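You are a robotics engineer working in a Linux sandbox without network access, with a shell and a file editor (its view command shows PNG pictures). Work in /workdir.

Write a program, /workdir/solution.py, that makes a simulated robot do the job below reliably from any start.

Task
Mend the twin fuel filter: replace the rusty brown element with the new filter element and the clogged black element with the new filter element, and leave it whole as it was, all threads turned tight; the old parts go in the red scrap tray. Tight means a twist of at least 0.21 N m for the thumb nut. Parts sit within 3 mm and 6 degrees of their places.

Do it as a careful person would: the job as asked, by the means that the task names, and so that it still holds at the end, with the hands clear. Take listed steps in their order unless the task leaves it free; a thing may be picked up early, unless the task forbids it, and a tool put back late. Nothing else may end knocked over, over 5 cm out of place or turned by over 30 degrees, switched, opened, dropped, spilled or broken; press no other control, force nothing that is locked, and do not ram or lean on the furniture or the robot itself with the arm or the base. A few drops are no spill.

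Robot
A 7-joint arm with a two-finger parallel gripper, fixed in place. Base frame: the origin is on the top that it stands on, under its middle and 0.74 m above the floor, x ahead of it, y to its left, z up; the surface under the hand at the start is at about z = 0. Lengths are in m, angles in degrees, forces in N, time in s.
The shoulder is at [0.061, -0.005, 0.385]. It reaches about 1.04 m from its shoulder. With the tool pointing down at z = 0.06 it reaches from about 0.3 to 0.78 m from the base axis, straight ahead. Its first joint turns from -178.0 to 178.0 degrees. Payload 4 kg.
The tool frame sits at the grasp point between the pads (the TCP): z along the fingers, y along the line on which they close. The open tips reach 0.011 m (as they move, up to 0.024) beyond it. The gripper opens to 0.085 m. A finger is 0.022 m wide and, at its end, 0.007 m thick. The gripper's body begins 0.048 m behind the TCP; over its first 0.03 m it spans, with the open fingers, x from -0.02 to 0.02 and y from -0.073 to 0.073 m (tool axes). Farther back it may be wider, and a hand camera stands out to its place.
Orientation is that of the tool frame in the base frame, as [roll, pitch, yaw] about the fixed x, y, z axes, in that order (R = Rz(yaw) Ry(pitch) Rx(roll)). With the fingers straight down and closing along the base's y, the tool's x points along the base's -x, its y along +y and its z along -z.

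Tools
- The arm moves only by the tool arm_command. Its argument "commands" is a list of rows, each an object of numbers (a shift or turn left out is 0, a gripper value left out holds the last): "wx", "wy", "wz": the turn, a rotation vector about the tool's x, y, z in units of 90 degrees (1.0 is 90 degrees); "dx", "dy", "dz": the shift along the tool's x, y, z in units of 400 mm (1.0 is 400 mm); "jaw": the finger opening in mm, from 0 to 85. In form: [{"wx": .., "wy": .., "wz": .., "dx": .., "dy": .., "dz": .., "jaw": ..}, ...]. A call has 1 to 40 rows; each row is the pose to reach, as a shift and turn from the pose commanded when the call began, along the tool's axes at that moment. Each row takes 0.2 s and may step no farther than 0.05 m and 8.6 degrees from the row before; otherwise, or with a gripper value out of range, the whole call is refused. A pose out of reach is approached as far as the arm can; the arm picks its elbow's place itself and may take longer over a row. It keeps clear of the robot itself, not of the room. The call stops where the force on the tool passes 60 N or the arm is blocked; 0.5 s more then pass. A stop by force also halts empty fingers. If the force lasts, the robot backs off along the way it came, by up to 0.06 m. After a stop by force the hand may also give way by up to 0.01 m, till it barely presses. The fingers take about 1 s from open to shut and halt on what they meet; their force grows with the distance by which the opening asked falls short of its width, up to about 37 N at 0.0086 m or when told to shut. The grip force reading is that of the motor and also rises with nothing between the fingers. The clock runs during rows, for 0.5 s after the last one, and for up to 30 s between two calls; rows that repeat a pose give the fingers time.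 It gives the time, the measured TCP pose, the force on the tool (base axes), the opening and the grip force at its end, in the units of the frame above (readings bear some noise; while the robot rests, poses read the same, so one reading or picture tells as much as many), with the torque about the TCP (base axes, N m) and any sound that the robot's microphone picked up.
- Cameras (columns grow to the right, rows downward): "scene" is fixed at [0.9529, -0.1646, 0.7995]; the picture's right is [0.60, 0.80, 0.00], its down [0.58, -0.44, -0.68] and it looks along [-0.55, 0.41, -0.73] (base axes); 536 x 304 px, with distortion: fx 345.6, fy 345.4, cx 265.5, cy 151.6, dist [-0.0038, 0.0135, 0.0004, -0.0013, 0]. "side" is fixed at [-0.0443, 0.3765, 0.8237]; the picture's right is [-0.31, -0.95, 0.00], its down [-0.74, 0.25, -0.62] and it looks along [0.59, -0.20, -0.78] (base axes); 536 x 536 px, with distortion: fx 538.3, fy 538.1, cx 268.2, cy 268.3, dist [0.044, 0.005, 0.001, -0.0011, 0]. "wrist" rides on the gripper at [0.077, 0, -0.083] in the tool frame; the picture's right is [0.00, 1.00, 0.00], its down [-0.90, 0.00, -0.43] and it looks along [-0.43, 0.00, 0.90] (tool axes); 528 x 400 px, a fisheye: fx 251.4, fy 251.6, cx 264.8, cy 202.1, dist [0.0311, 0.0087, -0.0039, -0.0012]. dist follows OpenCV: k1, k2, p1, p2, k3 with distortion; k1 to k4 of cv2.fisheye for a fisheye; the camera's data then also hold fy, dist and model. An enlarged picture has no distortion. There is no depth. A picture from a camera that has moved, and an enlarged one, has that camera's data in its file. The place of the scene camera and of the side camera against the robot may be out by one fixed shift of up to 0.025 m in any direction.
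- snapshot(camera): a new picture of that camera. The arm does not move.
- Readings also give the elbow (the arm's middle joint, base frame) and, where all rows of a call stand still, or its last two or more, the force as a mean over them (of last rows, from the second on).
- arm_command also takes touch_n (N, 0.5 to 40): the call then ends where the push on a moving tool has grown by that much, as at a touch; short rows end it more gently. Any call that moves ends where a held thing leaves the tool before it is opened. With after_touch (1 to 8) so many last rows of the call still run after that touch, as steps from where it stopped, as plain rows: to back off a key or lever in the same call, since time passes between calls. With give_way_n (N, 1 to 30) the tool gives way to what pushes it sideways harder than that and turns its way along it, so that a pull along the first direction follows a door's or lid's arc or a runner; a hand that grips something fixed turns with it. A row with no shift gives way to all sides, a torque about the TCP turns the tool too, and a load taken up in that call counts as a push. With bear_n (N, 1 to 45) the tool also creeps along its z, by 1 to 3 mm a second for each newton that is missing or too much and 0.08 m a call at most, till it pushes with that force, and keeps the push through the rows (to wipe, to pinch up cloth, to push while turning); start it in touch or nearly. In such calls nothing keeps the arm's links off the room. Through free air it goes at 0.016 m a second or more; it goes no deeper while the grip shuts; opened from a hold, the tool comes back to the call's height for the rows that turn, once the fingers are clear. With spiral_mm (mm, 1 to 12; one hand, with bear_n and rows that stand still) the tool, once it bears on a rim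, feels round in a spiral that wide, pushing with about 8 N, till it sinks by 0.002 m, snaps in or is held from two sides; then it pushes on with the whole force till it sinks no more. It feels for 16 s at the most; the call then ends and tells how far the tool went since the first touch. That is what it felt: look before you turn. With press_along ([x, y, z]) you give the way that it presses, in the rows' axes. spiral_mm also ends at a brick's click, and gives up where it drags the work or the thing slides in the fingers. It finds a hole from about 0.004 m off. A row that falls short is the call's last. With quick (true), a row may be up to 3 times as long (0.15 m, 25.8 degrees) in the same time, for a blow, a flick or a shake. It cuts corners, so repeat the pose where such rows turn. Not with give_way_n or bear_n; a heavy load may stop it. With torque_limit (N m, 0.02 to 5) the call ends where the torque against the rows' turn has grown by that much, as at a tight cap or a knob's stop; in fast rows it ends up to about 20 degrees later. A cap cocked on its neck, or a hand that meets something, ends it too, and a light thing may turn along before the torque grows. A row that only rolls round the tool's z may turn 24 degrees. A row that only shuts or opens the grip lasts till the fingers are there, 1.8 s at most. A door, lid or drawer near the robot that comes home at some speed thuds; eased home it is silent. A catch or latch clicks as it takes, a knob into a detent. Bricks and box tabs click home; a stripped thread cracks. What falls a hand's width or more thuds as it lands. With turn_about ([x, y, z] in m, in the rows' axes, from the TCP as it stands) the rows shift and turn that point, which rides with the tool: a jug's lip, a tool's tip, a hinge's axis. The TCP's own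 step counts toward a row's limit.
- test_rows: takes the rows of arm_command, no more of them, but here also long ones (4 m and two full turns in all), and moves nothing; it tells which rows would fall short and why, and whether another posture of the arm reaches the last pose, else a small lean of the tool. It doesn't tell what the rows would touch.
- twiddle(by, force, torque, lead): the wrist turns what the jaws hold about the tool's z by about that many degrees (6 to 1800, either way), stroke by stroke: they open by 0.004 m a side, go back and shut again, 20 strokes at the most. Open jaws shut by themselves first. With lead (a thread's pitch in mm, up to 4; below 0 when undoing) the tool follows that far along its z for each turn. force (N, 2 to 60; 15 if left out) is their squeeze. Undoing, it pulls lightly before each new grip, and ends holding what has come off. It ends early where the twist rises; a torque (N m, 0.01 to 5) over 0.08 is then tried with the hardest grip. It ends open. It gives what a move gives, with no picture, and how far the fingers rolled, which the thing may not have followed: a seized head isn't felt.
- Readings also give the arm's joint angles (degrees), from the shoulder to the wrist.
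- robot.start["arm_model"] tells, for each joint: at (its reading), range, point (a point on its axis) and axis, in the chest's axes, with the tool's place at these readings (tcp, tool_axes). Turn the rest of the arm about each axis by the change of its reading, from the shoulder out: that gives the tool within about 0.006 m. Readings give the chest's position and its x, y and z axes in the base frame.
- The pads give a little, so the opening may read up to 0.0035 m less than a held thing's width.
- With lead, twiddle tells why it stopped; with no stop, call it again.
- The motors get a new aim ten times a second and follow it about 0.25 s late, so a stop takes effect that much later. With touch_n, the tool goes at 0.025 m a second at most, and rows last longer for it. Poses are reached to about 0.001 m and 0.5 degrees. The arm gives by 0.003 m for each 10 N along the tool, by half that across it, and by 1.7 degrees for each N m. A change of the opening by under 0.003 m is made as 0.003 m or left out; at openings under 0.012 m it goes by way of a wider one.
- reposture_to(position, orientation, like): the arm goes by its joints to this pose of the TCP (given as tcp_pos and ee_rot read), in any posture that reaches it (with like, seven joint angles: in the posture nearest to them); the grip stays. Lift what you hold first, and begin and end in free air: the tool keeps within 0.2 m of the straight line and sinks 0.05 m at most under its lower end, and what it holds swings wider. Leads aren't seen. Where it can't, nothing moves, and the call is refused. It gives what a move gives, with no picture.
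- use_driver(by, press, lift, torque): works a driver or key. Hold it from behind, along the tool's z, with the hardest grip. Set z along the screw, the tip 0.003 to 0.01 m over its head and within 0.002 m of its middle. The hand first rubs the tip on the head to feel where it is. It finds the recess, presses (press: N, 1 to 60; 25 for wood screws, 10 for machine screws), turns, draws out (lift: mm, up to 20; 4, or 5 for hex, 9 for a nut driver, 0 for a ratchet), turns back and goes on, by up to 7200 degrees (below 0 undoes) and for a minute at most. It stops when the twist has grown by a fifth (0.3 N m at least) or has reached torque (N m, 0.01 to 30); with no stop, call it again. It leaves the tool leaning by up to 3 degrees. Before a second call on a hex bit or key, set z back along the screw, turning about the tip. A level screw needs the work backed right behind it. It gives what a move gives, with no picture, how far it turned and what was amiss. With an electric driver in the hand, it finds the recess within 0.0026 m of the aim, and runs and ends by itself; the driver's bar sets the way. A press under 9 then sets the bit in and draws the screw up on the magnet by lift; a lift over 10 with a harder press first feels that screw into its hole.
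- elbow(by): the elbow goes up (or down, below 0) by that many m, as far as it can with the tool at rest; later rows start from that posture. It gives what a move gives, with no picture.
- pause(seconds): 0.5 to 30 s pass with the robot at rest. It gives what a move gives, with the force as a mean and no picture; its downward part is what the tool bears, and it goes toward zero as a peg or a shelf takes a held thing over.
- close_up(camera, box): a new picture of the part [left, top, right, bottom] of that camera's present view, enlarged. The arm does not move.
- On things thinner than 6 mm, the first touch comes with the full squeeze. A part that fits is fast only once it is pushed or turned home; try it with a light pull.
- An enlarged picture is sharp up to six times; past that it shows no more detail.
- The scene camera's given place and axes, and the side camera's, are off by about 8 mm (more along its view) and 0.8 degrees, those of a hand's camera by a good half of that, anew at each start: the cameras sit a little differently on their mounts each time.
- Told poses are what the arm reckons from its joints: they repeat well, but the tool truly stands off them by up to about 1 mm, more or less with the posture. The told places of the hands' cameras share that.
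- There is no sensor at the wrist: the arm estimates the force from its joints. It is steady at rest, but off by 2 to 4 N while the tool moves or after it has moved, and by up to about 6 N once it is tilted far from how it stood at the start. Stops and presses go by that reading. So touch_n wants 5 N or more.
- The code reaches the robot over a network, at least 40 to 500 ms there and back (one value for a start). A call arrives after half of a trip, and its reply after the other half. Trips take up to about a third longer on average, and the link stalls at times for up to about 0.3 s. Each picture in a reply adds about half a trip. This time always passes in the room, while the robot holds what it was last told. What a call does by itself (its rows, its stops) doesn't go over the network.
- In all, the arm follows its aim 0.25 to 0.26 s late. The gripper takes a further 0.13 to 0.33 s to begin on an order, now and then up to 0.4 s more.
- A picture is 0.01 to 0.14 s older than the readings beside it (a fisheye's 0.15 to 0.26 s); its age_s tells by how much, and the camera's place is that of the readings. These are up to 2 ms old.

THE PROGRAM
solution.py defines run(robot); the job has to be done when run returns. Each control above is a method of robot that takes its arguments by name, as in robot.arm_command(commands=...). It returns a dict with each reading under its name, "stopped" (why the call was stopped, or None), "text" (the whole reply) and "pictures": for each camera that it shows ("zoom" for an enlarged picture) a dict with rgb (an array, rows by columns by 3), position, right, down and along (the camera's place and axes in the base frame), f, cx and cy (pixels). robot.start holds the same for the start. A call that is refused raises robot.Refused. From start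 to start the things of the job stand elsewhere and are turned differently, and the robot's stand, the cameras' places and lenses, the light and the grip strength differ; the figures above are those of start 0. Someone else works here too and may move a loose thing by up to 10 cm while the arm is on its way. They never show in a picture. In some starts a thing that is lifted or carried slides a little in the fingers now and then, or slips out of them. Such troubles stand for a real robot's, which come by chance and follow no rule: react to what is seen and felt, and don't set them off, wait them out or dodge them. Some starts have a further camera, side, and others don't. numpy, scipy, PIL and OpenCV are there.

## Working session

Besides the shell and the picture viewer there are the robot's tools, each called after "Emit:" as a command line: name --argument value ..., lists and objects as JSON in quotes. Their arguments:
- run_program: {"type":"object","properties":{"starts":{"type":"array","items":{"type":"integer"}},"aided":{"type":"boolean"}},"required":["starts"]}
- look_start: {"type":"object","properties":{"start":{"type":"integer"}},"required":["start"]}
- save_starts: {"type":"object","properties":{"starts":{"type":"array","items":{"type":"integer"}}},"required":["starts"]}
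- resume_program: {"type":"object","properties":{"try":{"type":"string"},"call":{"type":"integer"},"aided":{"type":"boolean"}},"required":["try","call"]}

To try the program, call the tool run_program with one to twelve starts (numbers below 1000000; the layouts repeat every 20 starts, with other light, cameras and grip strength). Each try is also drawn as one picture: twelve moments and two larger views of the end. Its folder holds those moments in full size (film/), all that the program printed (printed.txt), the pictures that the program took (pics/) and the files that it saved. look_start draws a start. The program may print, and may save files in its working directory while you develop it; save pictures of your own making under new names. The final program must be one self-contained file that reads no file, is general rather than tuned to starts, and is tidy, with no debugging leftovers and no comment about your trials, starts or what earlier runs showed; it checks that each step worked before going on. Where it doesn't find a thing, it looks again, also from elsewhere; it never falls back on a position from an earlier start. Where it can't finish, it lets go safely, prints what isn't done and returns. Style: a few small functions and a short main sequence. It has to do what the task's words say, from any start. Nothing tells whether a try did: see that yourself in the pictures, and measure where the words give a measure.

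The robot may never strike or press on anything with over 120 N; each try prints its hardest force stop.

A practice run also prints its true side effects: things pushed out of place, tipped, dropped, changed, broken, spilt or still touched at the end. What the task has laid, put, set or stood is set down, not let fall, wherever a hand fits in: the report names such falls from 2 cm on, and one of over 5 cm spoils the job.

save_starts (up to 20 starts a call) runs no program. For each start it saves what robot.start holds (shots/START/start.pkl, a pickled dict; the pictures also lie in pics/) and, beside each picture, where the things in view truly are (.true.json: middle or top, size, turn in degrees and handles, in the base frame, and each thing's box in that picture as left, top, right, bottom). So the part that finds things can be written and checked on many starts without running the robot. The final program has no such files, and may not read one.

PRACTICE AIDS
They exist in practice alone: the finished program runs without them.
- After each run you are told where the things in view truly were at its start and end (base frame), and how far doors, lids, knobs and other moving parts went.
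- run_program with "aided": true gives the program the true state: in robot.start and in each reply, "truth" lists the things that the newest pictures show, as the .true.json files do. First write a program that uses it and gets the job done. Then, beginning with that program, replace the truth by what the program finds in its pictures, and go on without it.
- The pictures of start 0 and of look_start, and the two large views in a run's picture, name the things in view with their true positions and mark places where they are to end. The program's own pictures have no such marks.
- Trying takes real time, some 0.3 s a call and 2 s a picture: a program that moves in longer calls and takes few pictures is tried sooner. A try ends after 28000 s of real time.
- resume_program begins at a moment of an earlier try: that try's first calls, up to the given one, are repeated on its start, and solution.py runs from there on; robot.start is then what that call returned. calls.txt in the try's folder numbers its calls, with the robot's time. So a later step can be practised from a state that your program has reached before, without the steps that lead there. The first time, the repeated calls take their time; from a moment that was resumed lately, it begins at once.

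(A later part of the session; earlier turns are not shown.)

Emit:
run_program --starts '[3,8,12,16]' --aided true

```text
start 3: the program ran to its end; ended at 0 s after 1 calls; force stops 0; side effects: none; picture: runs/008_start3/film.png
truly, at the start (base frame, m): clamp bar middle [0.43, 0.255, 0.155], turned 0.0 degrees; new filter element middle [0.196, 0.341, 0.043], turned -38.0 degrees; filter bowl middle [0.384, 0.255, 0.134], turned 0.0 degrees; new filter element middle [0.361, 0.445, 0.038], turned -153.0 degrees; filter bowl middle [0.476, 0.255, 0.134], turned 0.0 degrees; thumb nut middle [0.384, 0.255, 0.167], turned 0.0 degrees; thumb nut middle [0.476, 0.255, 0.167], turned 0.0 degrees; rusty brown element middle [0.384, 0.255, 0.094], turned 0.0 degrees; clogged black element middle [0.476, 0.255, 0.094], turned 0.0 degrees; scrap top [0.675, 0.33, 0.016], turned 0.0 degrees; twin filter head middle [0.43, 0.255, 0.095], turned 0.0 degrees; filter board middle [0.43, 0.295, 0.007], turned 0.0 degrees
truly, at the end (base frame, m): clamp bar middle [0.43, 0.255, 0.155], turned 0.0 degrees; new filter element middle [0.196, 0.341, 0.043], turned -38.0 degrees; filter bowl middle [0.384, 0.255, 0.134], turned 0.0 degrees; new filter element middle [0.361, 0.445, 0.038], turned -153.0 degrees; filter bowl middle [0.476, 0.255, 0.134], turned 0.0 degrees; thumb nut middle [0.384, 0.255, 0.167], turned 0.0 degrees; thumb nut middle [0.476, 0.255, 0.167], turned 0.0 degrees; rusty brown element middle [0.384, 0.255, 0.094], turned 0.0 degrees; clogged black element middle [0.476, 0.255, 0.094], turned 0.0 degrees; scrap top [0.675, 0.33, 0.016], turned 0.0 degrees; twin filter head middle [0.43, 0.255, 0.095], turned 0.0 degrees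; filter board middle [0.43, 0.295, 0.007], turned 0.0 degrees
CRASH KeyError('tcp_pos')

start 8: the program ran to its end; ended at 1 s after 1 calls; force stops 0; side effects: none; picture: runs/008_start8/film.png
truly, at the start (base frame, m): clamp bar middle [0.484, -0.124, 0.155], turned -45.0 degrees; new filter element middle [0.33, 0.035, 0.044], turned -52.0 degrees; filter bowl middle [0.452, -0.091, 0.134], turned -45.0 degrees; new filter element middle [0.377, 0.252, 0.038], turned 146.0 degrees; filter bowl middle [0.517, -0.156, 0.134], turned -45.0 degrees; thumb nut middle [0.452, -0.091, 0.167], turned -45.0 degrees; thumb nut middle [0.517, -0.156, 0.167], turned -45.0 degrees; rusty brown element middle [0.452, -0.091, 0.094], turned -45.0 degrees; clogged black element middle [0.517, -0.156, 0.094], turned -45.0 degrees; scrap top [0.711, -0.244, 0.016], turned -45.0 degrees; twin filter head middle [0.484, -0.124, 0.095], turned -45.0 degrees; filter board middle [0.513, -0.096, 0.007], turned -45.0 degrees
truly, at the end (base frame, m): clamp bar middle [0.484, -0.124, 0.155], turned -45.0 degrees; new filter element middle [0.33, 0.035, 0.044], turned -52.0 degrees; filter bowl middle [0.452, -0.091, 0.134], turned -45.0 degrees; new filter element middle [0.377, 0.252, 0.038], turned 146.0 degrees; filter bowl middle [0.517, -0.156, 0.134], turned -45.0 degrees; thumb nut middle [0.452, -0.091, 0.167], turned -45.0 degrees; thumb nut middle [0.517, -0.156, 0.167], turned -45.0 degrees; rusty brown element middle [0.452, -0.091, 0.094], turned -45.0 degrees; clogged black element middle [0.517, -0.156, 0.094], turned -45.0 degrees; scrap top [0.711, -0.244, 0.016], turned -45.0 degrees; twin filter head middle [0.484, -0.124, 0.095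], turned -45.0 degrees; filter board middle [0.513, -0.096, 0.007], turned -45.0 degrees
CRASH KeyError('tcp_pos')

start 12: the program ran to its end; ended at 0 s after 1 calls; force stops 0; side effects: none; picture: runs/008_start12/film.png
truly, at the start (base frame, m): clamp bar middle [0.48, 0.255, 0.155], turned 0.0 degrees; new filter element middle [0.414, 0.405, 0.042], turned -173.0 degrees; filter bowl middle [0.434, 0.255, 0.134], turned 0.0 degrees; new filter element middle [0.256, 0.265, 0.044], turned 163.0 degrees; filter bowl middle [0.526, 0.255, 0.134], turned 0.0 degrees; thumb nut middle [0.434, 0.255, 0.167], turned 0.0 degrees; thumb nut middle [0.526, 0.255, 0.167], turned 0.0 degrees; rusty brown element middle [0.434, 0.255, 0.094], turned 0.0 degrees; clogged black element middle [0.526, 0.255, 0.094], turned 0.0 degrees; scrap top [0.725, 0.33, 0.016], turned 0.0 degrees; twin filter head middle [0.48, 0.255, 0.095], turned 0.0 degrees; filter board middle [0.48, 0.295, 0.007], turned 0.0 degrees; red scrap tray middle [0.725, 0.33, 0.026], turned 0.0 degrees
truly, at the end (base frame, m): clamp bar middle [0.48, 0.255, 0.155], turned 0.0 degrees; new filter element middle [0.414, 0.405, 0.042], turned -173.0 degrees; filter bowl middle [0.434, 0.255, 0.134], turned 0.0 degrees; new filter element middle [0.256, 0.265, 0.044], turned 163.0 degrees; filter bowl middle [0.526, 0.255, 0.134], turned 0.0 degrees; thumb nut middle [0.434, 0.255, 0.167], turned 0.0 degrees; thumb nut middle [0.526, 0.255, 0.167], turned 0.0 degrees; rusty brown element middle [0.434, 0.255, 0.094], turned 0.0 degrees; clogged black element middle [0.526, 0.255, 0.094], turned 0.0 degrees; scrap top [0.725, 0.33, 0.016], turned 0.0 degrees; twin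 filter head middle [0.48, 0.255, 0.095], turned 0.0 degrees; filter board middle [0.48, 0.295, 0.007], turned 0.0 degrees; red scrap tray middle [0.725, 0.33, 0.026], turned 0.0 degrees
CRASH KeyError('tcp_pos')

start 16: the program ran to its end; ended at 0 s after 1 calls; force stops 0; side effects: none; picture: runs/008_start16/film.png
truly, at the start (base frame, m): clamp bar middle [0.484, -0.124, 0.155], turned -45.0 degrees; new filter element middle [0.524, 0.02, 0.042], turned 155.0 degrees; filter bowl middle [0.452, -0.091, 0.134], turned -45.0 degrees; new filter element middle [0.362, 0.202, 0.042], turned -138.0 degrees; filter bowl middle [0.517, -0.156, 0.134], turned -45.0 degrees; thumb nut middle [0.452, -0.091, 0.167], turned -45.0 degrees; thumb nut middle [0.517, -0.156, 0.167], turned -45.0 degrees; rusty brown element middle [0.452, -0.091, 0.094], turned -45.0 degrees; clogged black element middle [0.517, -0.156, 0.094], turned -45.0 degrees; scrap top [0.711, -0.244, 0.016], turned -45.0 degrees; twin filter head middle [0.484, -0.124, 0.095], turned -45.0 degrees; leaflet middle [0.643, 0.172, 0.133], turned -40.0 degrees; filter board middle [0.513, -0.096, 0.007], turned -45.0 degrees
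truly, at the end (base frame, m): clamp bar middle [0.484, -0.124, 0.155], turned -45.0 degrees; new filter element middle [0.524, 0.02, 0.042], turned 155.0 degrees; filter bowl middle [0.452, -0.091, 0.134], turned -45.0 degrees; new filter element middle [0.362, 0.202, 0.042], turned -138.0 degrees; filter bowl middle [0.517, -0.156, 0.134], turned -45.0 degrees; thumb nut middle [0.452, -0.091, 0.167], turned -45.0 degrees; thumb nut middle [0.517, -0.156, 0.167], turned -45.0 degrees; rusty brown element middle [0.452, -0.091, 0.094], turned -45.0 degrees; clogged black element middle [0.517, -0.156, 0.094], turned -45.0 degrees; scrap top [0.711, -0.244, 0.016], turned -45.0 degrees; twin filter head middle [0.484, -0.124, 0.095], turned -45.0 degrees; leaflet middle [0.643, 0.172, 0.133], turned -40.0 degrees; filter board middle [0.513, -0.096, 0.007], turned -45.0 degrees
CRASH KeyError('tcp_pos')
```

```bash
cd /workdir && ls && wc -l src/* && cat src/a_geometry.py src/b_parts.py
```

```text
__pycache__
build.sh
dev2.py
devlib.py
devtail.py
exp_full_aided.py
last.sh
lg.sh
meas.py
meas2.py
meas3.py
mont.py
mounts.pkl
my
pics
pv.py
runs
shots
slid.py
solution.py
src
start0
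t1.py
t10.py
t11.py
t2.py
t3.py
t4.py
t5.py
t6.py
t7.py
t8.py
t9.py
tq.py
vt.py
x_short.py
  199 src/a_geometry.py
   55 src/b_parts.py
  194 src/c_vision.py
  138 src/d_arm.py
  218 src/e_bench.py
  308 src/f_job.py
 1112 total
"""Renew both elements of a twin fuel filter.

The filter is taken apart from the top (thumb nuts, clamp bar, bowls, old elements) and built up
again with the new elements. Parts are located by fitting their outlines to pictures of the wrist
camera, whose mounting is first calibrated on the filter itself. Lengths are in m, angles in degrees.
"""
import contextlib
import itertools
from dataclasses import dataclass, replace

import cv2
import numpy as np
from scipy.spatial.transform import Rotation

MM = 0.001
UP = np.array([0.0, 0.0, 1.0])


class Trouble(Exception):
    """A step did not work and cannot be put right."""


class Astray(Trouble):
    """A part is out of sight, or lies where the hand has no room."""


class Slip(Trouble):
    """A part is not, or no longer, between the fingers."""


# ---------------------------------------------------------------- geometry

def norm(v):
    return np.sqrt(np.einsum("...i,...i", v, v))


def unit(v):
    return v / np.maximum(norm(v), 1e-12)[..., None]


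def wrap(angle):
    return (angle + 180) % 360 - 180


def at_height(p, z):
    return np.array([p[0], p[1], z])


def apart(a, b):
    """The level distance between two poses."""
    return norm((a.p - b.p)[:2])


def bearing(v):
    return np.degrees(np.arctan2(v[1], v[0]))


def angle_between(a, b):
    return np.degrees(np.arccos(np.clip(unit(a) @ unit(b), -1, 1)))


def turn(axis, angle):
    return Rotation.from_euler(axis, angle, degrees=True).as_matrix()


def rotation(vector):
    return Rotation.from_rotvec(vector).as_matrix()


def rotation_vector(matrix):
    return Rotation.from_matrix(matrix).as_rotvec()


def swing(a, b):
    """The smallest rotation that takes direction a to direction b."""
    return Rotation.align_vectors([b], [a])[0].as_matrix()


def circle(radius, centre, count):
    """Points and tangents of a level circle."""
    a = (np.arange(count) + 0.5) * 2 * np.pi / count
    out = np.c_[np.cos(a), np.sin(a), 0 * a]
    return centre + radius * out, np.cross(UP, out)


def line(a, b, count):
    """Points and tangents of a straight edge."""
    share = (np.arange(count)[:, None] + 0.5) / count
    return a + share * (b - a), np.tile(unit(b - a), (count, 1))


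def joined(curves):
    return tuple(np.concatenate(column) for column in zip(*curves))


class Round:
    """A turned shape about its middle. `profile` runs from foot to top and `rings` are the circles
    that show as edges, both as (radius, height over the foot) in mm."""

    def __init__(self, profile, rings):
        self.height = profile[-1][1] * MM
        self.profile = np.array(profile) * MM - [0, self.height / 2]
        self.radius = self.profile[:, 0].max()
        self.width = 2 * self.radius
        self.rings = joined([circle(r * MM, (h * MM - self.height / 2) * UP, int(24 + r)) for r, h in rings])
        self.bends = [circle(r, h * UP, int(24 + r / MM)) for r, h in self.profile]
        self.corners = joined(self.bends)[0][::3]
        self.walls = joined([line(a, b, int(min(norm(b - a) / MM, 14)))
                             for a, b in zip(self.profile, self.profile[1:]) if b[1] - a[1] > MM])

    def distance(self, points):
        side = norm(points[..., :2]) - np.interp(points[..., 2], self.profile[:, 1], self.profile[:, 0])
        return np.maximum(side, np.abs(points[..., 2]) - self.height / 2)

    def edges(self, eye):
        """The rings, and the silhouette along walls and round bends as it is seen from `eye`."""
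        curves, (on, along) = [self.rings], self.walls
        cosine = (on[:, 0] + along[:, 0] / along[:, 1] * (eye[2] - on[:, 1])) / max(norm(eye[:2]), 1e-6)
        on, along, cosine = (x[np.abs(cosine) < 1] for x in (on, along, cosine))
        for side in (-1, 1):
            a = np.radians(bearing(eye)) + side * np.arccos(cosine)
            out = np.c_[np.cos(a), np.sin(a), 0 * a]
            curves.append((on[:, :1] * out + on[:, 1:] * UP, along[:, :1] * out + along[:, 1:] * UP))
        slopes = np.diff(self.profile, axis=0)
        for (points, tangents), below, above in zip(self.bends[1:], slopes, slopes[1:]):
            sight = np.c_[points[:, 2] - eye[2], ((eye - points) * np.cross(tangents, UP)).sum(axis=1)]
            grazed = (sight @ below) * (sight @ above) < 0
            curves.append((points[grazed], tangents[grazed]))
        return joined(curves)


class Block:
    """A box about its middle, `size` in mm, with upright holes given as (x, radius) in mm."""

    def __init__(self, size, holes=()):
        self.half = np.array(size) * MM / 2
        self.radius, self.width, self.height = norm(self.half[:2]), 2 * self.half[1], 2 * self.half[2]
        self.corners = np.array(list(itertools.product((-1, 1), repeat=3))) * self.half
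        self.holes = holes

    def distance(self, points):
        beyond = np.abs(points) - self.half
        return norm(np.maximum(beyond, 0)) + np.minimum(beyond.max(axis=-1), 0)

    def edges(self, eye):
        level = [(a, b) for a, b in itertools.combinations(self.corners, 2) if a[2] == b[2] and (a != b).sum() == 1]
        curves = [line(a, b, int(np.clip(norm(b - a) / (2.5 * MM), 4, 30))) for a, b in level]
        return joined(curves + [circle(r * MM, np.array([x * MM, 0, self.half[2]]), 24) for x, r in self.holes])


@dataclass(eq=False)
class Pose:
    """A place and its axes in the base frame."""
    p: np.ndarray
    R: np.ndarray

    def point(self, local):
        return self.p + np.asarray(local) @ self.R.T

    def local(self, points):
        return (points - self.p) @ self.R

    def moved(self, shift, turned=np.eye(3), about=None):
        about = self.p if about is None else about
        return replace(self, p=about + shift + turned @ (self.p - about), R=turned @ self.R)

    def carried(self, start, end):
        """This pose after riding along with something that goes from `start` to `end`."""
        return self.moved(end.p - start.p, end.R @ start.R.T, start.p)

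    @property
    def axis(self):
        return self.R[:, 2]

    @property
    def tilt(self):
        return angle_between(self.axis, UP)

    @property
    def yaw(self):
        return bearing(self.R[:, 0])


@dataclass(eq=False)
class Body(Pose):
    """A shape with the pose of its middle."""
    shape: object

    def distance(self, points):
        return self.shape.distance(self.local(points))

    @property
    def corners(self):
        return self.point(self.shape.corners)

    @property
    def size(self):
        """The radius of a ball round it."""
        return np.hypot(self.shape.radius, self.shape.height / 2)


# ---------------------------------------------------------------- shapes of the things and of the hand

CAN = [(28, 0), (28, 4), (27.7, 4.2), (27.7, 46), (28, 46.2), (28, 51), (22.8, 51.2), (22.8, 58.3), (21.2, 60)]
CAN_RINGS = [(5.1, 60), (9, 60), (19.3, 60), (22.8, 58.3), (28, 51), (28, 46.4), (28, 0.6), (5.1, 0)]
OLD_ELEMENT = Round(CAN, CAN_RINGS)
NEW_ELEMENT = Round(CAN, CAN_RINGS + [(27.7, 37.7), (27.7, 11.4)])
BOWL = Round([(28.2, 0), (28.2, 4), (27.5, 4.2), (27.5, 25), (26.7, 28.8), (24.6, 32.1), (21.3, 34.2), (17.5, 35)],
             [(4.65, 35), (28.2, 4), (28.2, 0)])
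NUT = Round([(9, 0), (9, 5.9), (14.4, 6), (14.4, 16.2), (13.7, 17.3)],
            [(13.95, 16.9), (4.25, 17.3), (14.4, 6), (9, 0), (4.25, 0)])
BAR = Block((124, 26, 8), holes=[(-46, 4.8), (46, 4.8)])
STUD = Round([(4, 0), (4, 88), (4, 111.5), (2.8, 113)], [(2.8, 113)])
SEAT = Round([(31.2, 0), (31.2, 14)], [(24.15, 14), (28.75, 14)])
PLATE, HOUSING, UNIONS = Block((210, 104, 6)), Block((150, 70, 30)), Block((200, 16, 22))
BOARD, MAT, TRAY = Block((760, 270, 12)), Block((235, 150, 2)), Block((190, 125, 28))
STUDS_AT, STUD_TOP = (-0.046, 0.046), 0.177


def placed(frame, shape, x, y, z):
    """A body at (x, y) along a level frame's axes and with its middle at height z."""
    return Body(at_height(frame.point([x, y, 0]), z), frame.R, shape)


def board_bodies(frame):
    """The plate, tray, board and mat as they are laid out round the filter."""
    return [placed(frame, PLATE, 0, 0, 0.015), placed(frame, TRAY, 0.245, 0.075, 0.026),
            placed(frame, BOARD, 0, 0.04, 0.006), placed(frame, MAT, -0.2525, -0.01, 0.013)]


def head_bodies(plate):
    """The sharp-edged pieces of the filter's head."""
    return [plate, *(placed(plate, shape, x, 0, z) for x in STUDS_AT for shape, z in ((SEAT, 0.057), (STUD, 0.1205)))]


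def casting_bodies(plate):
    return [placed(plate, HOUSING, 0, 0.009, 0.035), placed(plate, UNIONS, 0, 0, 0.031)]


def tip_reach(width):
    """How far the finger tips stand beyond the TCP at this opening."""
    return np.sqrt(0.05715 ** 2 - (width / 2 - 0.0052) ** 2) - 0.0321


def hand_bodies(tool, width):
    """Boxes round the camera, wrist, palm, pads and links."""
    gap, tip = width / 2 / MM, tip_reach(width) / MM
    boxes = [(30, 112, -40, 40, -135, -75), (-42, 42, -45, 45, -250, -78), (-20, 20, -64, 64, -78, -48)]
    for side in (-1, 1):
        boxes += [(-11, 11, side * gap, side * (gap + 7), tip - 38, tip),
                  (-9, 9, side * (gap + 7), side * (gap + 16), tip - 45, tip - 5),
                  (-20, 20, side * (gap + 2), side * (gap + 31), -50, tip - 38)]
    limits = np.reshape(boxes, (-1, 3, 2))
    return [Body(tool.point(box.mean(axis=1) * MM), tool.R, Block(np.ptp(box, axis=1))) for box in limits]
```

```bash
cd /workdir && cat src/c_vision.py
```

```text
# ---------------------------------------------------------------- finding shapes in pictures

FAINT_EDGE = 0.025
REACHES = (8, 8, 6, 4, 3, 2, 2)
WIDE_REACHES = (14, 12, 10, *REACHES)


def sample(image, pixels):
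    """Bilinear values of an image at an array of pixels; zero outside of it."""
    if pixels.size == 0:
        return np.zeros(pixels.shape[:-1] + image.shape[2:])
    grid = pixels.reshape(len(pixels), -1, 2).astype(np.float32)
    return cv2.remap(image, grid, None, cv2.INTER_LINEAR).reshape(pixels.shape[:-1] + image.shape[2:])


def edge_tensor(rgb, blur):
    """Products (xx, xy, yy) of the gradient of log brightness, summed over the colours."""
    level = np.log(cv2.GaussianBlur(rgb, (0, 0), blur) + 20)
    gx, gy = cv2.Sobel(level, -1, 1, 0, scale=0.125), cv2.Sobel(level, -1, 0, 1, scale=0.125)
    return np.dstack([(gx * gx).sum(2), (gx * gy).sum(2), (gy * gy).sum(2)])


def visible_edges(eye, bodies, others=()):
    """Points and tangents of the bodies' edges that neither they nor `others` cover."""
    curves = [(body, *body.shape.edges(body.local(eye))) for body in bodies]
    points, tangents = joined([(body.point(on), along @ body.R.T) for body, on, along in curves])
    sights = unit(eye - points)
    rays = points[:, None] + sights[:, None] * np.r_[0.8, 1.5, 3, 5, 8:170:6][:, None] * MM
    seen = np.ones(len(points), bool)
    for body in (*bodies, *others):
        offsets = body.p - points
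        near = seen & (norm(offsets) ** 2 - np.maximum((offsets * sights).sum(axis=1), 0) ** 2 < body.size ** 2)
        if near.any():
            seen[near] = body.distance(rays[near]).min(axis=1) > -0.2 * MM
    return points[seen], tangents[seen]


class View:
    """A picture of the wrist camera, taken with the tool at the pose `tool`."""

    def __init__(self, picture, tool):
        self.rgb = np.asarray(picture["rgb"], np.float32)
        self.camera = Pose(np.array(picture["position"]), np.array([picture[k] for k in ("right", "down", "along")]).T)
        self.f, self.centre = picture["f"], np.array([picture["cx"], picture["cy"]])
        self.fisheye = picture["dist"] if picture.get("model") == "fisheye" else None
        self.tool = tool
        self.tensor = edge_tensor(self.rgb, 1.0)
        self.clear = np.ones(self.rgb.shape[:2], np.float32)

    def correct(self, mount):
        """Shift and turn the camera by a mounting error, given in the tool's axes."""
        self.camera = self.camera.moved(self.tool.R @ mount[:3], rotation(self.tool.R @ mount[3:]))

    def pixels(self, seen):
        """The pixels of points that are given in the camera's axes."""
        if self.fisheye is None:
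            return self.centre + self.f * seen[..., :2] / np.maximum(seen[..., 2:], 0.005)
        angle = np.arctan2(norm(seen[..., :2]), seen[..., 2])[..., None]
        return self.centre + self.f * unit(seen[..., :2]) * angle * np.polyval([*self.fisheye[::-1], 1], angle ** 2)

    def project(self, points):
        return self.pixels(self.camera.local(points))

    def pixel_size(self, point):
        return norm(point - self.camera.p) / self.f

    def shows(self, points):
        return sample(self.clear, self.project(points)) > 0.99

    def hide(self, bodies):
        """Leave out what these bodies cover."""
        for body in bodies:
            if self.camera.local(body.p)[2] > 0.02:
                cv2.fillConvexPoly(self.clear, cv2.convexHull(self.project(body.corners).astype(np.int32)), 0)

    def outline(self, bodies, others=()):
        """Points, pixels and picture normals of the bodies' edges, as far as the picture shows them."""
        points, tangents = visible_edges(self.camera.p, bodies, others)
        points, tangents = (x[self.shows(points)] for x in (points, tangents))
        pixels = self.project(points)
        along = unit(self.project(points + 0.1 * MM * tangents) - pixels)
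        return points, pixels, np.c_[-along[:, 1], along[:, 0]]

    def nearest_edges(self, pixels, normals, reach):
        """For each pixel, the offset along its normal to the likeliest edge, and that edge's quality."""
        offsets = np.arange(-np.ceil(reach) - 1, np.ceil(reach) + 2)
        xx, xy, yy = np.moveaxis(sample(self.tensor, pixels[:, None] + offsets[:, None] * normals[:, None]), 2, 0)
        nx, ny = normals[:, :1], normals[:, 1:]
        power = np.maximum(xx * nx * nx + 2 * xy * nx * ny + yy * ny * ny, 0)
        quality = (power / (power + 6 * (xx + yy - power) + FAINT_EDGE ** 2))[:, 1:-1]
        before, here, after = np.sqrt(power[:, :-2]), np.sqrt(power[:, 1:-1]), np.sqrt(power[:, 2:])
        quality = quality * ((here >= before) & (here > after))
        nearness = np.exp(-0.7 * (offsets[1:-1] / reach) ** 2)
        best = np.arange(len(pixels)), np.argmax(quality * here ** 0.25 * nearness, axis=1)
        bend = np.maximum(2 * here - before - after, 1e-9)
        return offsets[1:-1][best[1]] + np.clip((after - before)[best] / bend[best] / 2, -0.5, 0.5), quality[best]

    def match(self, bodies, others=()):
        """The share of the bodies' outline that the picture confirms, from 0 to 1."""
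        points, pixels, normals = self.outline(bodies, others)
        slack = max(0.8, 0.35 * MM / self.pixel_size(bodies[0].p))
        offsets, quality = self.nearest_edges(pixels, normals, 2 * slack)
        return np.sum(quality * np.exp(-0.5 * (offsets / slack) ** 2)) / max(len(points), 90)

    def scan(self, guesses, span, cell):
        """Slide each guess, a list of bodies, by up to `span` either way on its level.

        The picture is rectified to a grid of `cell`. Gives each guess's score and its best place."""
        eye, centre = self.camera.p, guesses[0][0].p
        outlines = []
        for bodies in guesses:
            points, tangents = visible_edges(eye, bodies)
            on, ahead = (eye + (p - eye) * (centre[2] - eye[2]) / (p[:, 2:] - eye[2]) for p in (points, points + MM * tangents))
            outlines.append((np.rint((on - centre)[:, :2] / cell).astype(int), unit(ahead - on)))
        half, free = max(np.abs(cells).max() for cells, _ in outlines), int(np.ceil(span / cell))
        ticks = np.arange(-half - free, half + free + 1) * cell
        grid = centre + np.stack(np.broadcast_arrays(ticks, ticks[:, None], 0), axis=-1)
        xx, xy, yy = cv2.split(edge_tensor(sample(self.rgb, self.project(grid)), 1.1))
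        clear = cv2.erode(self.shows(grid).astype(np.float32), np.ones((5, 5)))
        directions = np.dstack([xx - yy, 2 * xy]) * (clear / (xx + yy + (2 * FAINT_EDGE) ** 2))[..., None]
        found = []
        for bodies, (cells, along) in zip(guesses, outlines):
            template = np.zeros((2 * half + 1, 2 * half + 1, 2), np.float32)
            np.add.at(template, tuple(cells.T[::-1] + half),
                      np.c_[along[:, 1] ** 2 - along[:, 0] ** 2, -2 * along[:, 0] * along[:, 1]] / len(cells))
            _, score, _, spot = cv2.minMaxLoc(cv2.matchTemplate(directions, template, cv2.TM_CCORR))
            shift = np.r_[np.array(spot) - free, 0] * cell * (eye[2] - bodies[0].p[2]) / (eye[2] - centre[2])
            found.append((score, [body.moved(shift) for body in bodies]))
        return found


def ranked(scored):
    return sorted(scored, key=lambda entry: -entry[0])


def leeway(shift, turned, axes=np.eye(3)):
    """The weight of a pose guess that is good to `shift` mm along and `turned` degrees about some axes."""
    spread = np.r_[np.array(shift) * MM, np.radians(turned)]
    both = np.kron(np.eye(2), axes)
    return both @ np.diag(spread ** -2.0) @ both.T


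def edge_equations(view, bodies, others, reach):
    """Weighted linear equations, in pixels, for a small motion of the bodies and of the camera's mount."""
    points, pixels, normals = view.outline(bodies, others)
    offsets, quality = view.nearest_edges(pixels, normals, reach)
    nudged = view.project(points[:, None] + 0.1 * MM * np.eye(3)) - pixels[:, None]
    slope = (nudged * normals[:, None]).sum(axis=2) / (0.1 * MM)
    rows = np.c_[slope, np.cross(points - bodies[0].p, slope),
                 -slope @ view.tool.R, np.cross(slope, points - view.camera.p) @ view.tool.R]
    weight = np.sqrt(quality / (1 + (2.5 * offsets / reach) ** 2)) / reach
    return rows * weight[:, None], offsets * weight


def fit(views, bodies, prior, others=(), reaches=REACHES, mount_prior=None):
    """Move the bodies, as one, until their outlines lie on the pictures' edges.

    With `mount_prior` the views' camera mounting is adjusted too. Gives the bodies and that adjustment."""
    size = 6 if mount_prior is None else 12
    weight, total = np.zeros((size, size)), np.zeros(size)
    weight[:6, :6] = prior
    if mount_prior is not None:
        weight[6:, 6:] = mount_prior
    for reach in reaches:
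        rows, offsets = joined([edge_equations(view, bodies, others, reach) for view in views])
        rows = rows[:, :size]
        step = np.linalg.solve(rows.T @ rows + weight, rows.T @ offsets - weight @ total)
        total += step
        bodies = [body.moved(step[:3], rotation(step[3:6]), bodies[0].p) for body in bodies]
        if mount_prior is not None:
            for view in views:
                view.correct(step[6:])
    return bodies, total[6:]


def recognise(view, guesses, span, prior, others=()):
    """The best match of a single body within `span` of any of the guesses, as (match, body).

    The body keeps the axis of a guess unless another one matches clearly better."""
    def fitted(start, weight=prior):
        bodies = fit([view], [start], weight, others)[0]
        return view.match(bodies, others), bodies[0]

    cell = max(guesses[0].shape.radius / 35, 0.5 * MM, view.pixel_size(guesses[0].p))
    found = ranked(view.scan([[guess] for guess in guesses], span, cell))
    body = ranked(fitted(start) for start in [guesses[0]] + [bodies[0] for _, bodies in found[:8]])[0][1]
    nudged = [body.moved(view.camera.R @ shift * MM, rotation(np.radians(pitch) * view.tool.R[:, 1]))
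              for shift in ([0, 0, 0], [0, -1, 0], [0, 1, 0], [0, 0, -4], [0, 0, 4]) for pitch in (0, -4, 4)]
    match, body = ranked(map(fitted, nudged))[0]
    axis = min((guess.axis for guess in guesses), key=lambda axis: angle_between(axis, body.axis))
    plain = fitted(body.moved(0, swing(body.axis, axis)), prior + leeway([99] * 3, [0.01, 0.01, 99], swing(UP, axis)))
    return plain if plain[0] > match - 0.04 else (match, body)
```

```bash
cd /workdir && cat src/d_arm.py src/e_bench.py
```

```text
# ---------------------------------------------------------------- the arm and its camera

SHOULDER = np.array([0.06, 0.0, 0.385])
TRAVEL_HEIGHT = 0.275
ROLL_RANGE = 145


def azimuth(p):
    return bearing(p - SHOULDER)


def hand_down(p, roll=0):
    """The tool pointing down at p; with no roll its camera is on the side away from the robot."""
    return Pose(p, turn("xyz", [180, 0, azimuth(p) + roll]))


def arm_coordinates(pose):
    """Reach, azimuth, height, roll and lean (two values) of a tool pose."""
    lean = swing(UP, -pose.axis)
    roll = wrap(bearing(lean.T @ pose.R[:, 0]) - azimuth(pose.p))
    return np.r_[norm((pose.p - SHOULDER)[:2]), azimuth(pose.p), pose.p[2], roll, np.degrees(rotation_vector(lean)[:2])]


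def pose_at(reach, direction, height, roll, *lean):
    p = at_height(SHOULDER, height) + reach * turn("z", direction)[:, 0]
    return hand_down(p, roll).moved(0, rotation(np.radians([*lean, 0])))


def roll_of(pose):
    return arm_coordinates(pose)[3]


def raised(pose, height):
    """The pose at another height, drawn into the ring that the arm reaches there."""
    reach, direction, _, *turns = arm_coordinates(pose)
    return pose_at(np.clip(reach, 0.26, np.sqrt(0.72 ** 2 - (height - 0.075) ** 2)), direction, height, *turns)


class Arm:
    """Moves the tool between poses of the base frame and takes pictures with the wrist camera."""

    def __init__(self, robot):
        self.robot = robot
        self.read(robot.start)
        self.aim = self.pose
        self.lens = View(robot.start["pictures"]["wrist"], self.pose)
        self.mount = np.zeros(6)

    def read(self, reply):
        self.pose = Pose(np.array(reply["tcp_pos"]), turn("xyz", reply["ee_rot"]))
        self.width, self.twist = reply["width"], reply["torque"][2]

    def send(self, steps, jaw=None, **limits):
        """Run steps (shift and rotation vector in the aim's axes). Tells whether one of the limits ended them."""
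        keys, units = ("dx", "dy", "dz", "wx", "wy", "wz"), np.repeat([0.4, np.pi / 2], 3)
        fingers = {} if jaw is None else {"jaw": float(jaw / MM)}
        reply = self.robot.arm_command(commands=[dict(zip(keys, (step / units).tolist()), **fingers) for step in steps],
                                       **limits)
        self.read(reply)
        self.aim = self.pose
        stopped = reply["stopped"] or ""
        if "left the tool" in stopped:
            raise Slip("a part slipped from the fingers")
        if stopped and not limits:
            raise Trouble(f"the arm was stopped: {stopped}")
        return bool(stopped)

    def go(self, *poses, jaw=None, stride=0.047, **limits):
        """Pass through the poses, on arcs round the robot and without winding up the wrist."""
        marks, path = [arm_coordinates(pose) for pose in (self.aim, *poses)], []
        for start, end in zip(marks, marks[1:]):
            reach, direction, height, roll, *lean = end - start
            length = norm(np.array([reach, np.radians(direction) * max(start[0], end[0]), height]))
            count = int(max(length / stride, norm(np.array([direction + roll, *lean])) / 7.2)) + 1
            path += [pose_at(*mark) for mark in np.linspace(start, end, count + 1)[1:]]
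        for first in range(0, len(path), 40):
            stopped = self.send([np.r_[self.aim.local(pose.p), rotation_vector(self.aim.R.T @ pose.R)]
                                 for pose in path[first:first + 40]], jaw, **limits)
        return stopped

    def travel(self, pose, jaw=None):
        """Go to the pose, over the top of everything unless it is close by."""
        near = apart(pose, self.pose) < 0.015 and norm(rotation_vector(pose.R.T @ self.pose.R)) < 0.15
        over = [] if near else [raised(end, max(end.p[2], TRAVEL_HEIGHT)) for end in (self.pose, pose)]
        self.go(*over, pose, jaw=jaw)

    def settle(self, pose):
        """Go to the pose and take out what the arm misses it by."""
        for _ in range(3):
            self.go(pose)
            if apart(pose, self.pose) < 0.4 * MM:
                break

    def touch(self, pose, force=6):
        """Go slowly toward the pose; tells whether something was met on the way."""
        return self.go(pose, touch_n=force)

    def grip(self, opening):
        self.send([np.zeros(6)], opening)

    def roll(self, angle, lead=0.0, **limits):
        """Turn clockwise about the tool's axis, advancing by `lead` for each turn."""
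        end = np.array([0, 0, lead * angle / 360, 0, 0, np.radians(angle)])
        return self.send(np.linspace(0 * end, end, int(abs(angle) / 23.5) + 2)[1:], **limits)

    def unwind(self, p):
        """Go to p by the joints, with the elbow up and the wrist in the middle of its range."""
        direction = float(azimuth(p))
        self.read(self.robot.reposture_to(position=p.tolist(), orientation=[180, 0, direction],
                                          like=[direction, 20, 0, 85, 0, 75, 0]))
        self.aim = self.pose

    def view(self, reply, camera):
        self.read(reply)
        view = View(reply["pictures"][camera], self.pose)
        view.correct(self.mount)
        view.hide(hand_bodies(self.pose, self.width)[2:])
        return view

    def look_around(self):
        return self.view(self.robot.snapshot(camera="wrist"), "wrist")

    def look_at(self, point, radius):
        """An enlarged picture of what lies within `radius` of the point."""
        seen = self.lens.camera.local(self.lens.tool.point(self.pose.local(point) - self.mount[:3]))
        size = np.array(self.lens.clear.shape[::-1])
        half = min(self.lens.f * np.arctan(radius / norm(seen)), size.min() / 2)
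        middle = np.clip(self.lens.pixels(seen), half, size - half)
        box = np.r_[middle - half, middle + half].astype(int).tolist()
        return self.view(self.robot.close_up(camera="wrist", box=box), "zoom")

    def overlook(self, point, radius, roll):
        """Go high above the point and look down at it aslant."""
        pose = hand_down(point, roll)
        self.travel(raised(pose.moved(0.04 * pose.R[:, 0]), 0.3))
        return self.look_at(point, radius)


# ---------------------------------------------------------------- what is where

SEEN = 0.47
ON_LEVEL = leeway([9, 9, 0.01], [0.001, 0.001, 3])
LOOSE = leeway([9, 9, 4], [8, 8, 8])


@dataclass(eq=False)
class Part:
    """A part, its place (x along the filter, z of its middle) when fitted, and where it was seen last."""
    name: str
    shape: object
    x: float
    z: float
    body: Body = None

    @property
    def opening(self):
        return self.shape.width + 0.018


def resting(shape, p, level, yaw=0):
    """The ways in which a part may lie at p on a surface of height `level`."""
    if shape is BAR:
        turns = [(0, a) for a in range(-90, 90, 5)]
    else:
        turns = [(0, 0), (180, 0), *((90, a) for a in range(0, 360, 15)), *((20, a) for a in range(0, 360, 45))]
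    bodies = [Body(p, turn("yz", [tilt, yaw + a]), shape) for tilt, a in turns]
    return [body.moved((level - body.corners[:, 2].min()) * UP) for body in bodies]


def is_red(view, body):
    red, green, blue = sample(view.rgb, view.project(body.point(circle(0.04, 0 * UP, 24)[0]))).T
    return np.mean(red > 1.4 * np.maximum(green, blue) + 5) > 0.4


def grips(body, leans=(0, -20, 20)):
    """Tool poses in which the fingers close across the body's width."""
    shape, up = body.shape, body.axis * np.sign(body.axis[2])
    if shape is BAR:
        headings = body.yaw + np.array([0, 180])
    elif 45 < body.tilt < 135:
        headings, up = bearing(body.axis) + np.array([0, 180]), UP
    else:
        headings = azimuth(body.p) + np.arange(-135, 136, 15)
    # A standing element is taken by its upper rim, since the stud would meet the palm otherwise.
    bite = 0.017 if shape in (OLD_ELEMENT, NEW_ELEMENT) and body.tilt < 45 else -0.21 * shape.width
    foot = ((body.corners - body.p) @ up).min()
    for heading, lean in itertools.product(headings, leans):
        axes = swing(UP, up) @ turn("xyz", [180, 0, heading]) @ turn("y", lean)
        tips = body.p + up * max(bite, foot + 0.001 + 0.011 * abs(np.sin(np.radians(lean))))
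        yield Pose(tips - tip_reach(shape.width) * axes[:, 2], axes)


def backed_off(pose):
    return pose.moved(-0.06 * pose.axis)


def gaps(tool, opening, bodies):
    """How much room each of the bodies leaves the hand."""
    boxes = hand_bodies(tool, opening)
    corners = np.concatenate([box.corners for box in boxes])
    return np.array([min(body.distance(corners).min(), *(box.distance(body.corners).min() for box in boxes))
                     for body in bodies])


class Bench:
    """Keeps track of the filter, the tray and the parts, and looks for them with the wrist camera."""

    def __init__(self, arm, parts):
        self.arm, self.parts = arm, parts
        self.plate = self.tray = self.board = self.mat = None

    def seat(self, part):
        return placed(self.plate, part.shape, part.x, 0, part.z)

    def on_stud(self, part):
        return part.body is not None and apart(part.body, self.seat(part)) < 0.008 and part.body.tilt < 20

    def mounted(self, but=None):
        return [part for part in self.parts if part is not but and self.on_stud(part)]

    def others(self, part):
        return [other.body for other in self.parts if other is not part and other.body is not None]

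    def neighbours(self, part, p, distance):
        """What stands on the table within that distance of p, besides the part itself."""
        bodies = [*head_bodies(self.plate), *casting_bodies(self.plate), self.tray, self.board, *self.others(part)]
        return [body for body in bodies if norm((body.p - p)[:2]) < distance + body.shape.radius]

    def roomiest(self, part, poses):
        """Of some tool poses, the one that leaves the open hand the most room and strains the wrist least."""
        poses = [pose for pose in poses if abs(roll_of(pose)) < ROLL_RANGE]
        bodies = self.neighbours(part, poses[0].p, 0.2)
        behind_board = Body(self.board.point([0, 0.245, 0.13]), self.board.R @ turn("x", -30), Block((900, 10, 320)))

        def cost(pose):
            room = gaps(pose, part.opening, bodies + [behind_board]) / MM
            return np.sum(np.maximum(10 - room, 0) ** 2 + 500 * (room < -1)) + 8 * (180 - pose.tilt) + abs(roll_of(pose)) / 9

        best = min(poses, key=cost)
        if np.any(gaps(best, part.opening, bodies) < -3 * MM):
            raise Astray(f"the hand has no room at the {part.name}")
        return best

    def find_filter(self):
        """Find the board by its layout, looking from one side after another, then measure the filter on it."""
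        for direction in (0, 40, -40, 80, -80, 0):
            view = self.arm.look_around()
            layouts = [board_bodies(Pose(self.arm.pose.p, turn("z", yaw))) for yaw in np.arange(0, 360, 1.5)]
            found = ranked(entry for entry in view.scan(layouts, 0.5, 5 * MM) if is_red(view, entry[1][1]))
            if found and found[0][0] > 0.3:
                self.plate, self.tray, self.board, self.mat = found[0][1]
                self.arm.unwind(at_height(self.plate.p, 0.36))
                if self.calibrate():
                    return
            self.arm.unwind(pose_at(0.5, direction, 0.42, 0, 0, 0).p)
        raise Trouble("the filter is not to be seen")

    def calibrate(self):
        """Measure the whole filter and the camera's mounting together, from three sides."""
        views, stack = [], [part for part in self.parts if part.shape is not NEW_ELEMENT]
        for roll, aside, height in ((70, -0.07, 0.25), (70, 0.07, 0.24), (-25, 0, 0.25), (-115, -0.07, 0.24), (-115, 0.07, 0.25)):
            pose = hand_down(at_height(self.plate.p, height), roll)
            self.arm.go(pose.moved(aside * pose.R[:, 1]), jaw=0.085)
            views.append(self.arm.look_at(at_height(self.plate.p, 0.14), 0.1))
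        top = [self.seat(part) for part in stack if part.shape is not OLD_ELEMENT]
        guesses = [[body.moved(rise * MM * UP) for body in top] for rise in range(-24, 25, 3)]
        shifts = np.concatenate([ranked(view.scan(guesses, 0.04, 1.2 * MM))[0][1][0].p - top[0].p for view in views])
        rough = np.linalg.lstsq(np.vstack([np.c_[np.eye(3, 2), -view.tool.R] for view in views]), shifts, rcond=None)[0]
        self.plate, mount = self.plate.moved(np.r_[rough[:2], 0]), np.r_[rough[2:], 0, 0, 0]
        for view in views:
            view.correct(mount)
        bodies, fine = fit(views, head_bodies(self.plate) + [self.seat(part) for part in stack], ON_LEVEL,
                           casting_bodies(self.plate), WIDE_REACHES, leeway([4] * 3, [0.5] * 3))
        if np.mean([view.match(bodies, casting_bodies(bodies[0])) for view in views]) < 0.33:
            return False
        self.plate, self.arm.mount = bodies[0], mount + fine
        for part in stack:
            part.body = self.seat(part)
        return True

    def find_flat(self, body, name):
        """Find the plate or the tray near where it was."""
        guesses = [body.moved(0, turn("z", a)) for a in sorted(range(-44, 45, 2), key=abs)]
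        for roll in (0, -70, 70):
            match, found = recognise(self.arm.overlook(body.p, 0.21, roll), guesses, 0.13, ON_LEVEL)
            if match > 0.3:
                return found
        raise Trouble(f"the {name} is not to be seen")

    def shift_filter(self, plate, but):
        for part in self.mounted(but):
            part.body = part.body.carried(self.plate, plate)
        self.plate = plate

    def follow_filter(self, part):
        """Measure the filter again, as it creeps under the work, from where the hand is over the part's stud."""
        view = self.arm.look_at(at_height(self.seat(part).p, 0.13), 0.11)
        bodies = head_bodies(self.plate) + [self.seat(other) for other in self.mounted(part)]
        others = casting_bodies(self.plate) + [part.body]
        starts = [self.plate.R @ shift * MM for shift in ([0, 0, 0], [4, 0, 0], [-4, 0, 0], [0, 4, 0], [0, -4, 0])]
        fits = [fit([view], [body.moved(shift) for body in bodies], ON_LEVEL, others, WIDE_REACHES)[0] for shift in starts]
        match, bodies = ranked((view.match(bodies, others), bodies) for bodies in fits)[0]
        if match > 0.28:
            self.shift_filter(bodies[0], part)
        return match > 0.28

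    def inspect(self, part, guess):
        """Look closely for the part about the guess, from where the hand is. Gives its body, or None."""
        view = self.arm.look_at(guess.p, guess.size + 0.025)
        guesses = [guess.moved(rise * MM * UP) for rise in (0, -8, 8, 17, 26)]
        guesses += resting(part.shape, guess.p, guess.corners[:, 2].min(), guess.yaw)
        taller = [body for body in self.neighbours(part, guess.p, 0.1) if body.corners[:, 2].max() > guess.p[2]]
        match, body = recognise(view, guesses, 0.02, LOOSE, [body for body in taller if body is not self.tray])
        mistaken = any(norm(other.p - body.p) < 0.008 for other in self.others(part))
        return body if match > SEEN and not mistaken and body.corners[:, 2].min() > -0.008 else None

    def candidates(self, part, centre, roll):
        """The likeliest bodies of the part in an overview of the area about `centre`."""
        view = self.arm.overlook(at_height(centre, 0.03), 0.17, roll)
        view.hide([other.body for other in self.parts if other is not part and other.body and not self.on_stud(other)])
        found, cell = [], max(part.shape.radius / 30, MM)
        for x, y in itertools.product(np.linspace(-0.12, 0.12, 5), repeat=2):
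            tile = centre + [x, y, 0]
            tops = {round(body.corners[:, 2].max() / 0.015) * 0.015 for body in self.neighbours(part, tile, 0.03)}
            for level in {0.006} | {top for top in tops if 0.02 < top < 0.17}:
                found.append(ranked(view.scan([[body] for body in resting(part.shape, tile, level)], 0.033, cell))[0])
        return [bodies[0] for score, bodies in ranked(found)[:3] if score > 0.25]

    def search(self, part, near):
        """Look for the part near a place and then all over the table, each area from two sides."""
        part.body = None
        self.arm.go(raised(self.arm.pose, 0.3))
        self.arm.grip(0.085)
        areas = [self.board.point([x, y, 0]) for x in (-0.33, -0.11, 0.11, 0.33) for y in (0.1, -0.11, -0.3)]
        for centre in sorted([near] + areas, key=lambda p: norm(p - near)):
            for roll in (-70, 70):
                for guess in self.candidates(part, centre, roll):
                    part.body = self.inspect(part, guess)
                    if part.body:
                        return
        raise Astray(f"the {part.name} is not to be seen")

    def locate(self, part):
        """Bring the open hand over the part and measure it there, searching for it if it is gone."""
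        for _ in range(3):
            last = part.body or self.plate
            if part.body:
                with contextlib.suppress(Astray):
                    self.arm.travel(backed_off(self.roomiest(part, grips(last))), part.opening)
                    part.body = self.inspect(part, last)
                    if part.body:
                        return
            self.search(part, last.p)
        raise Astray(f"the hand cannot get at the {part.name}")
```

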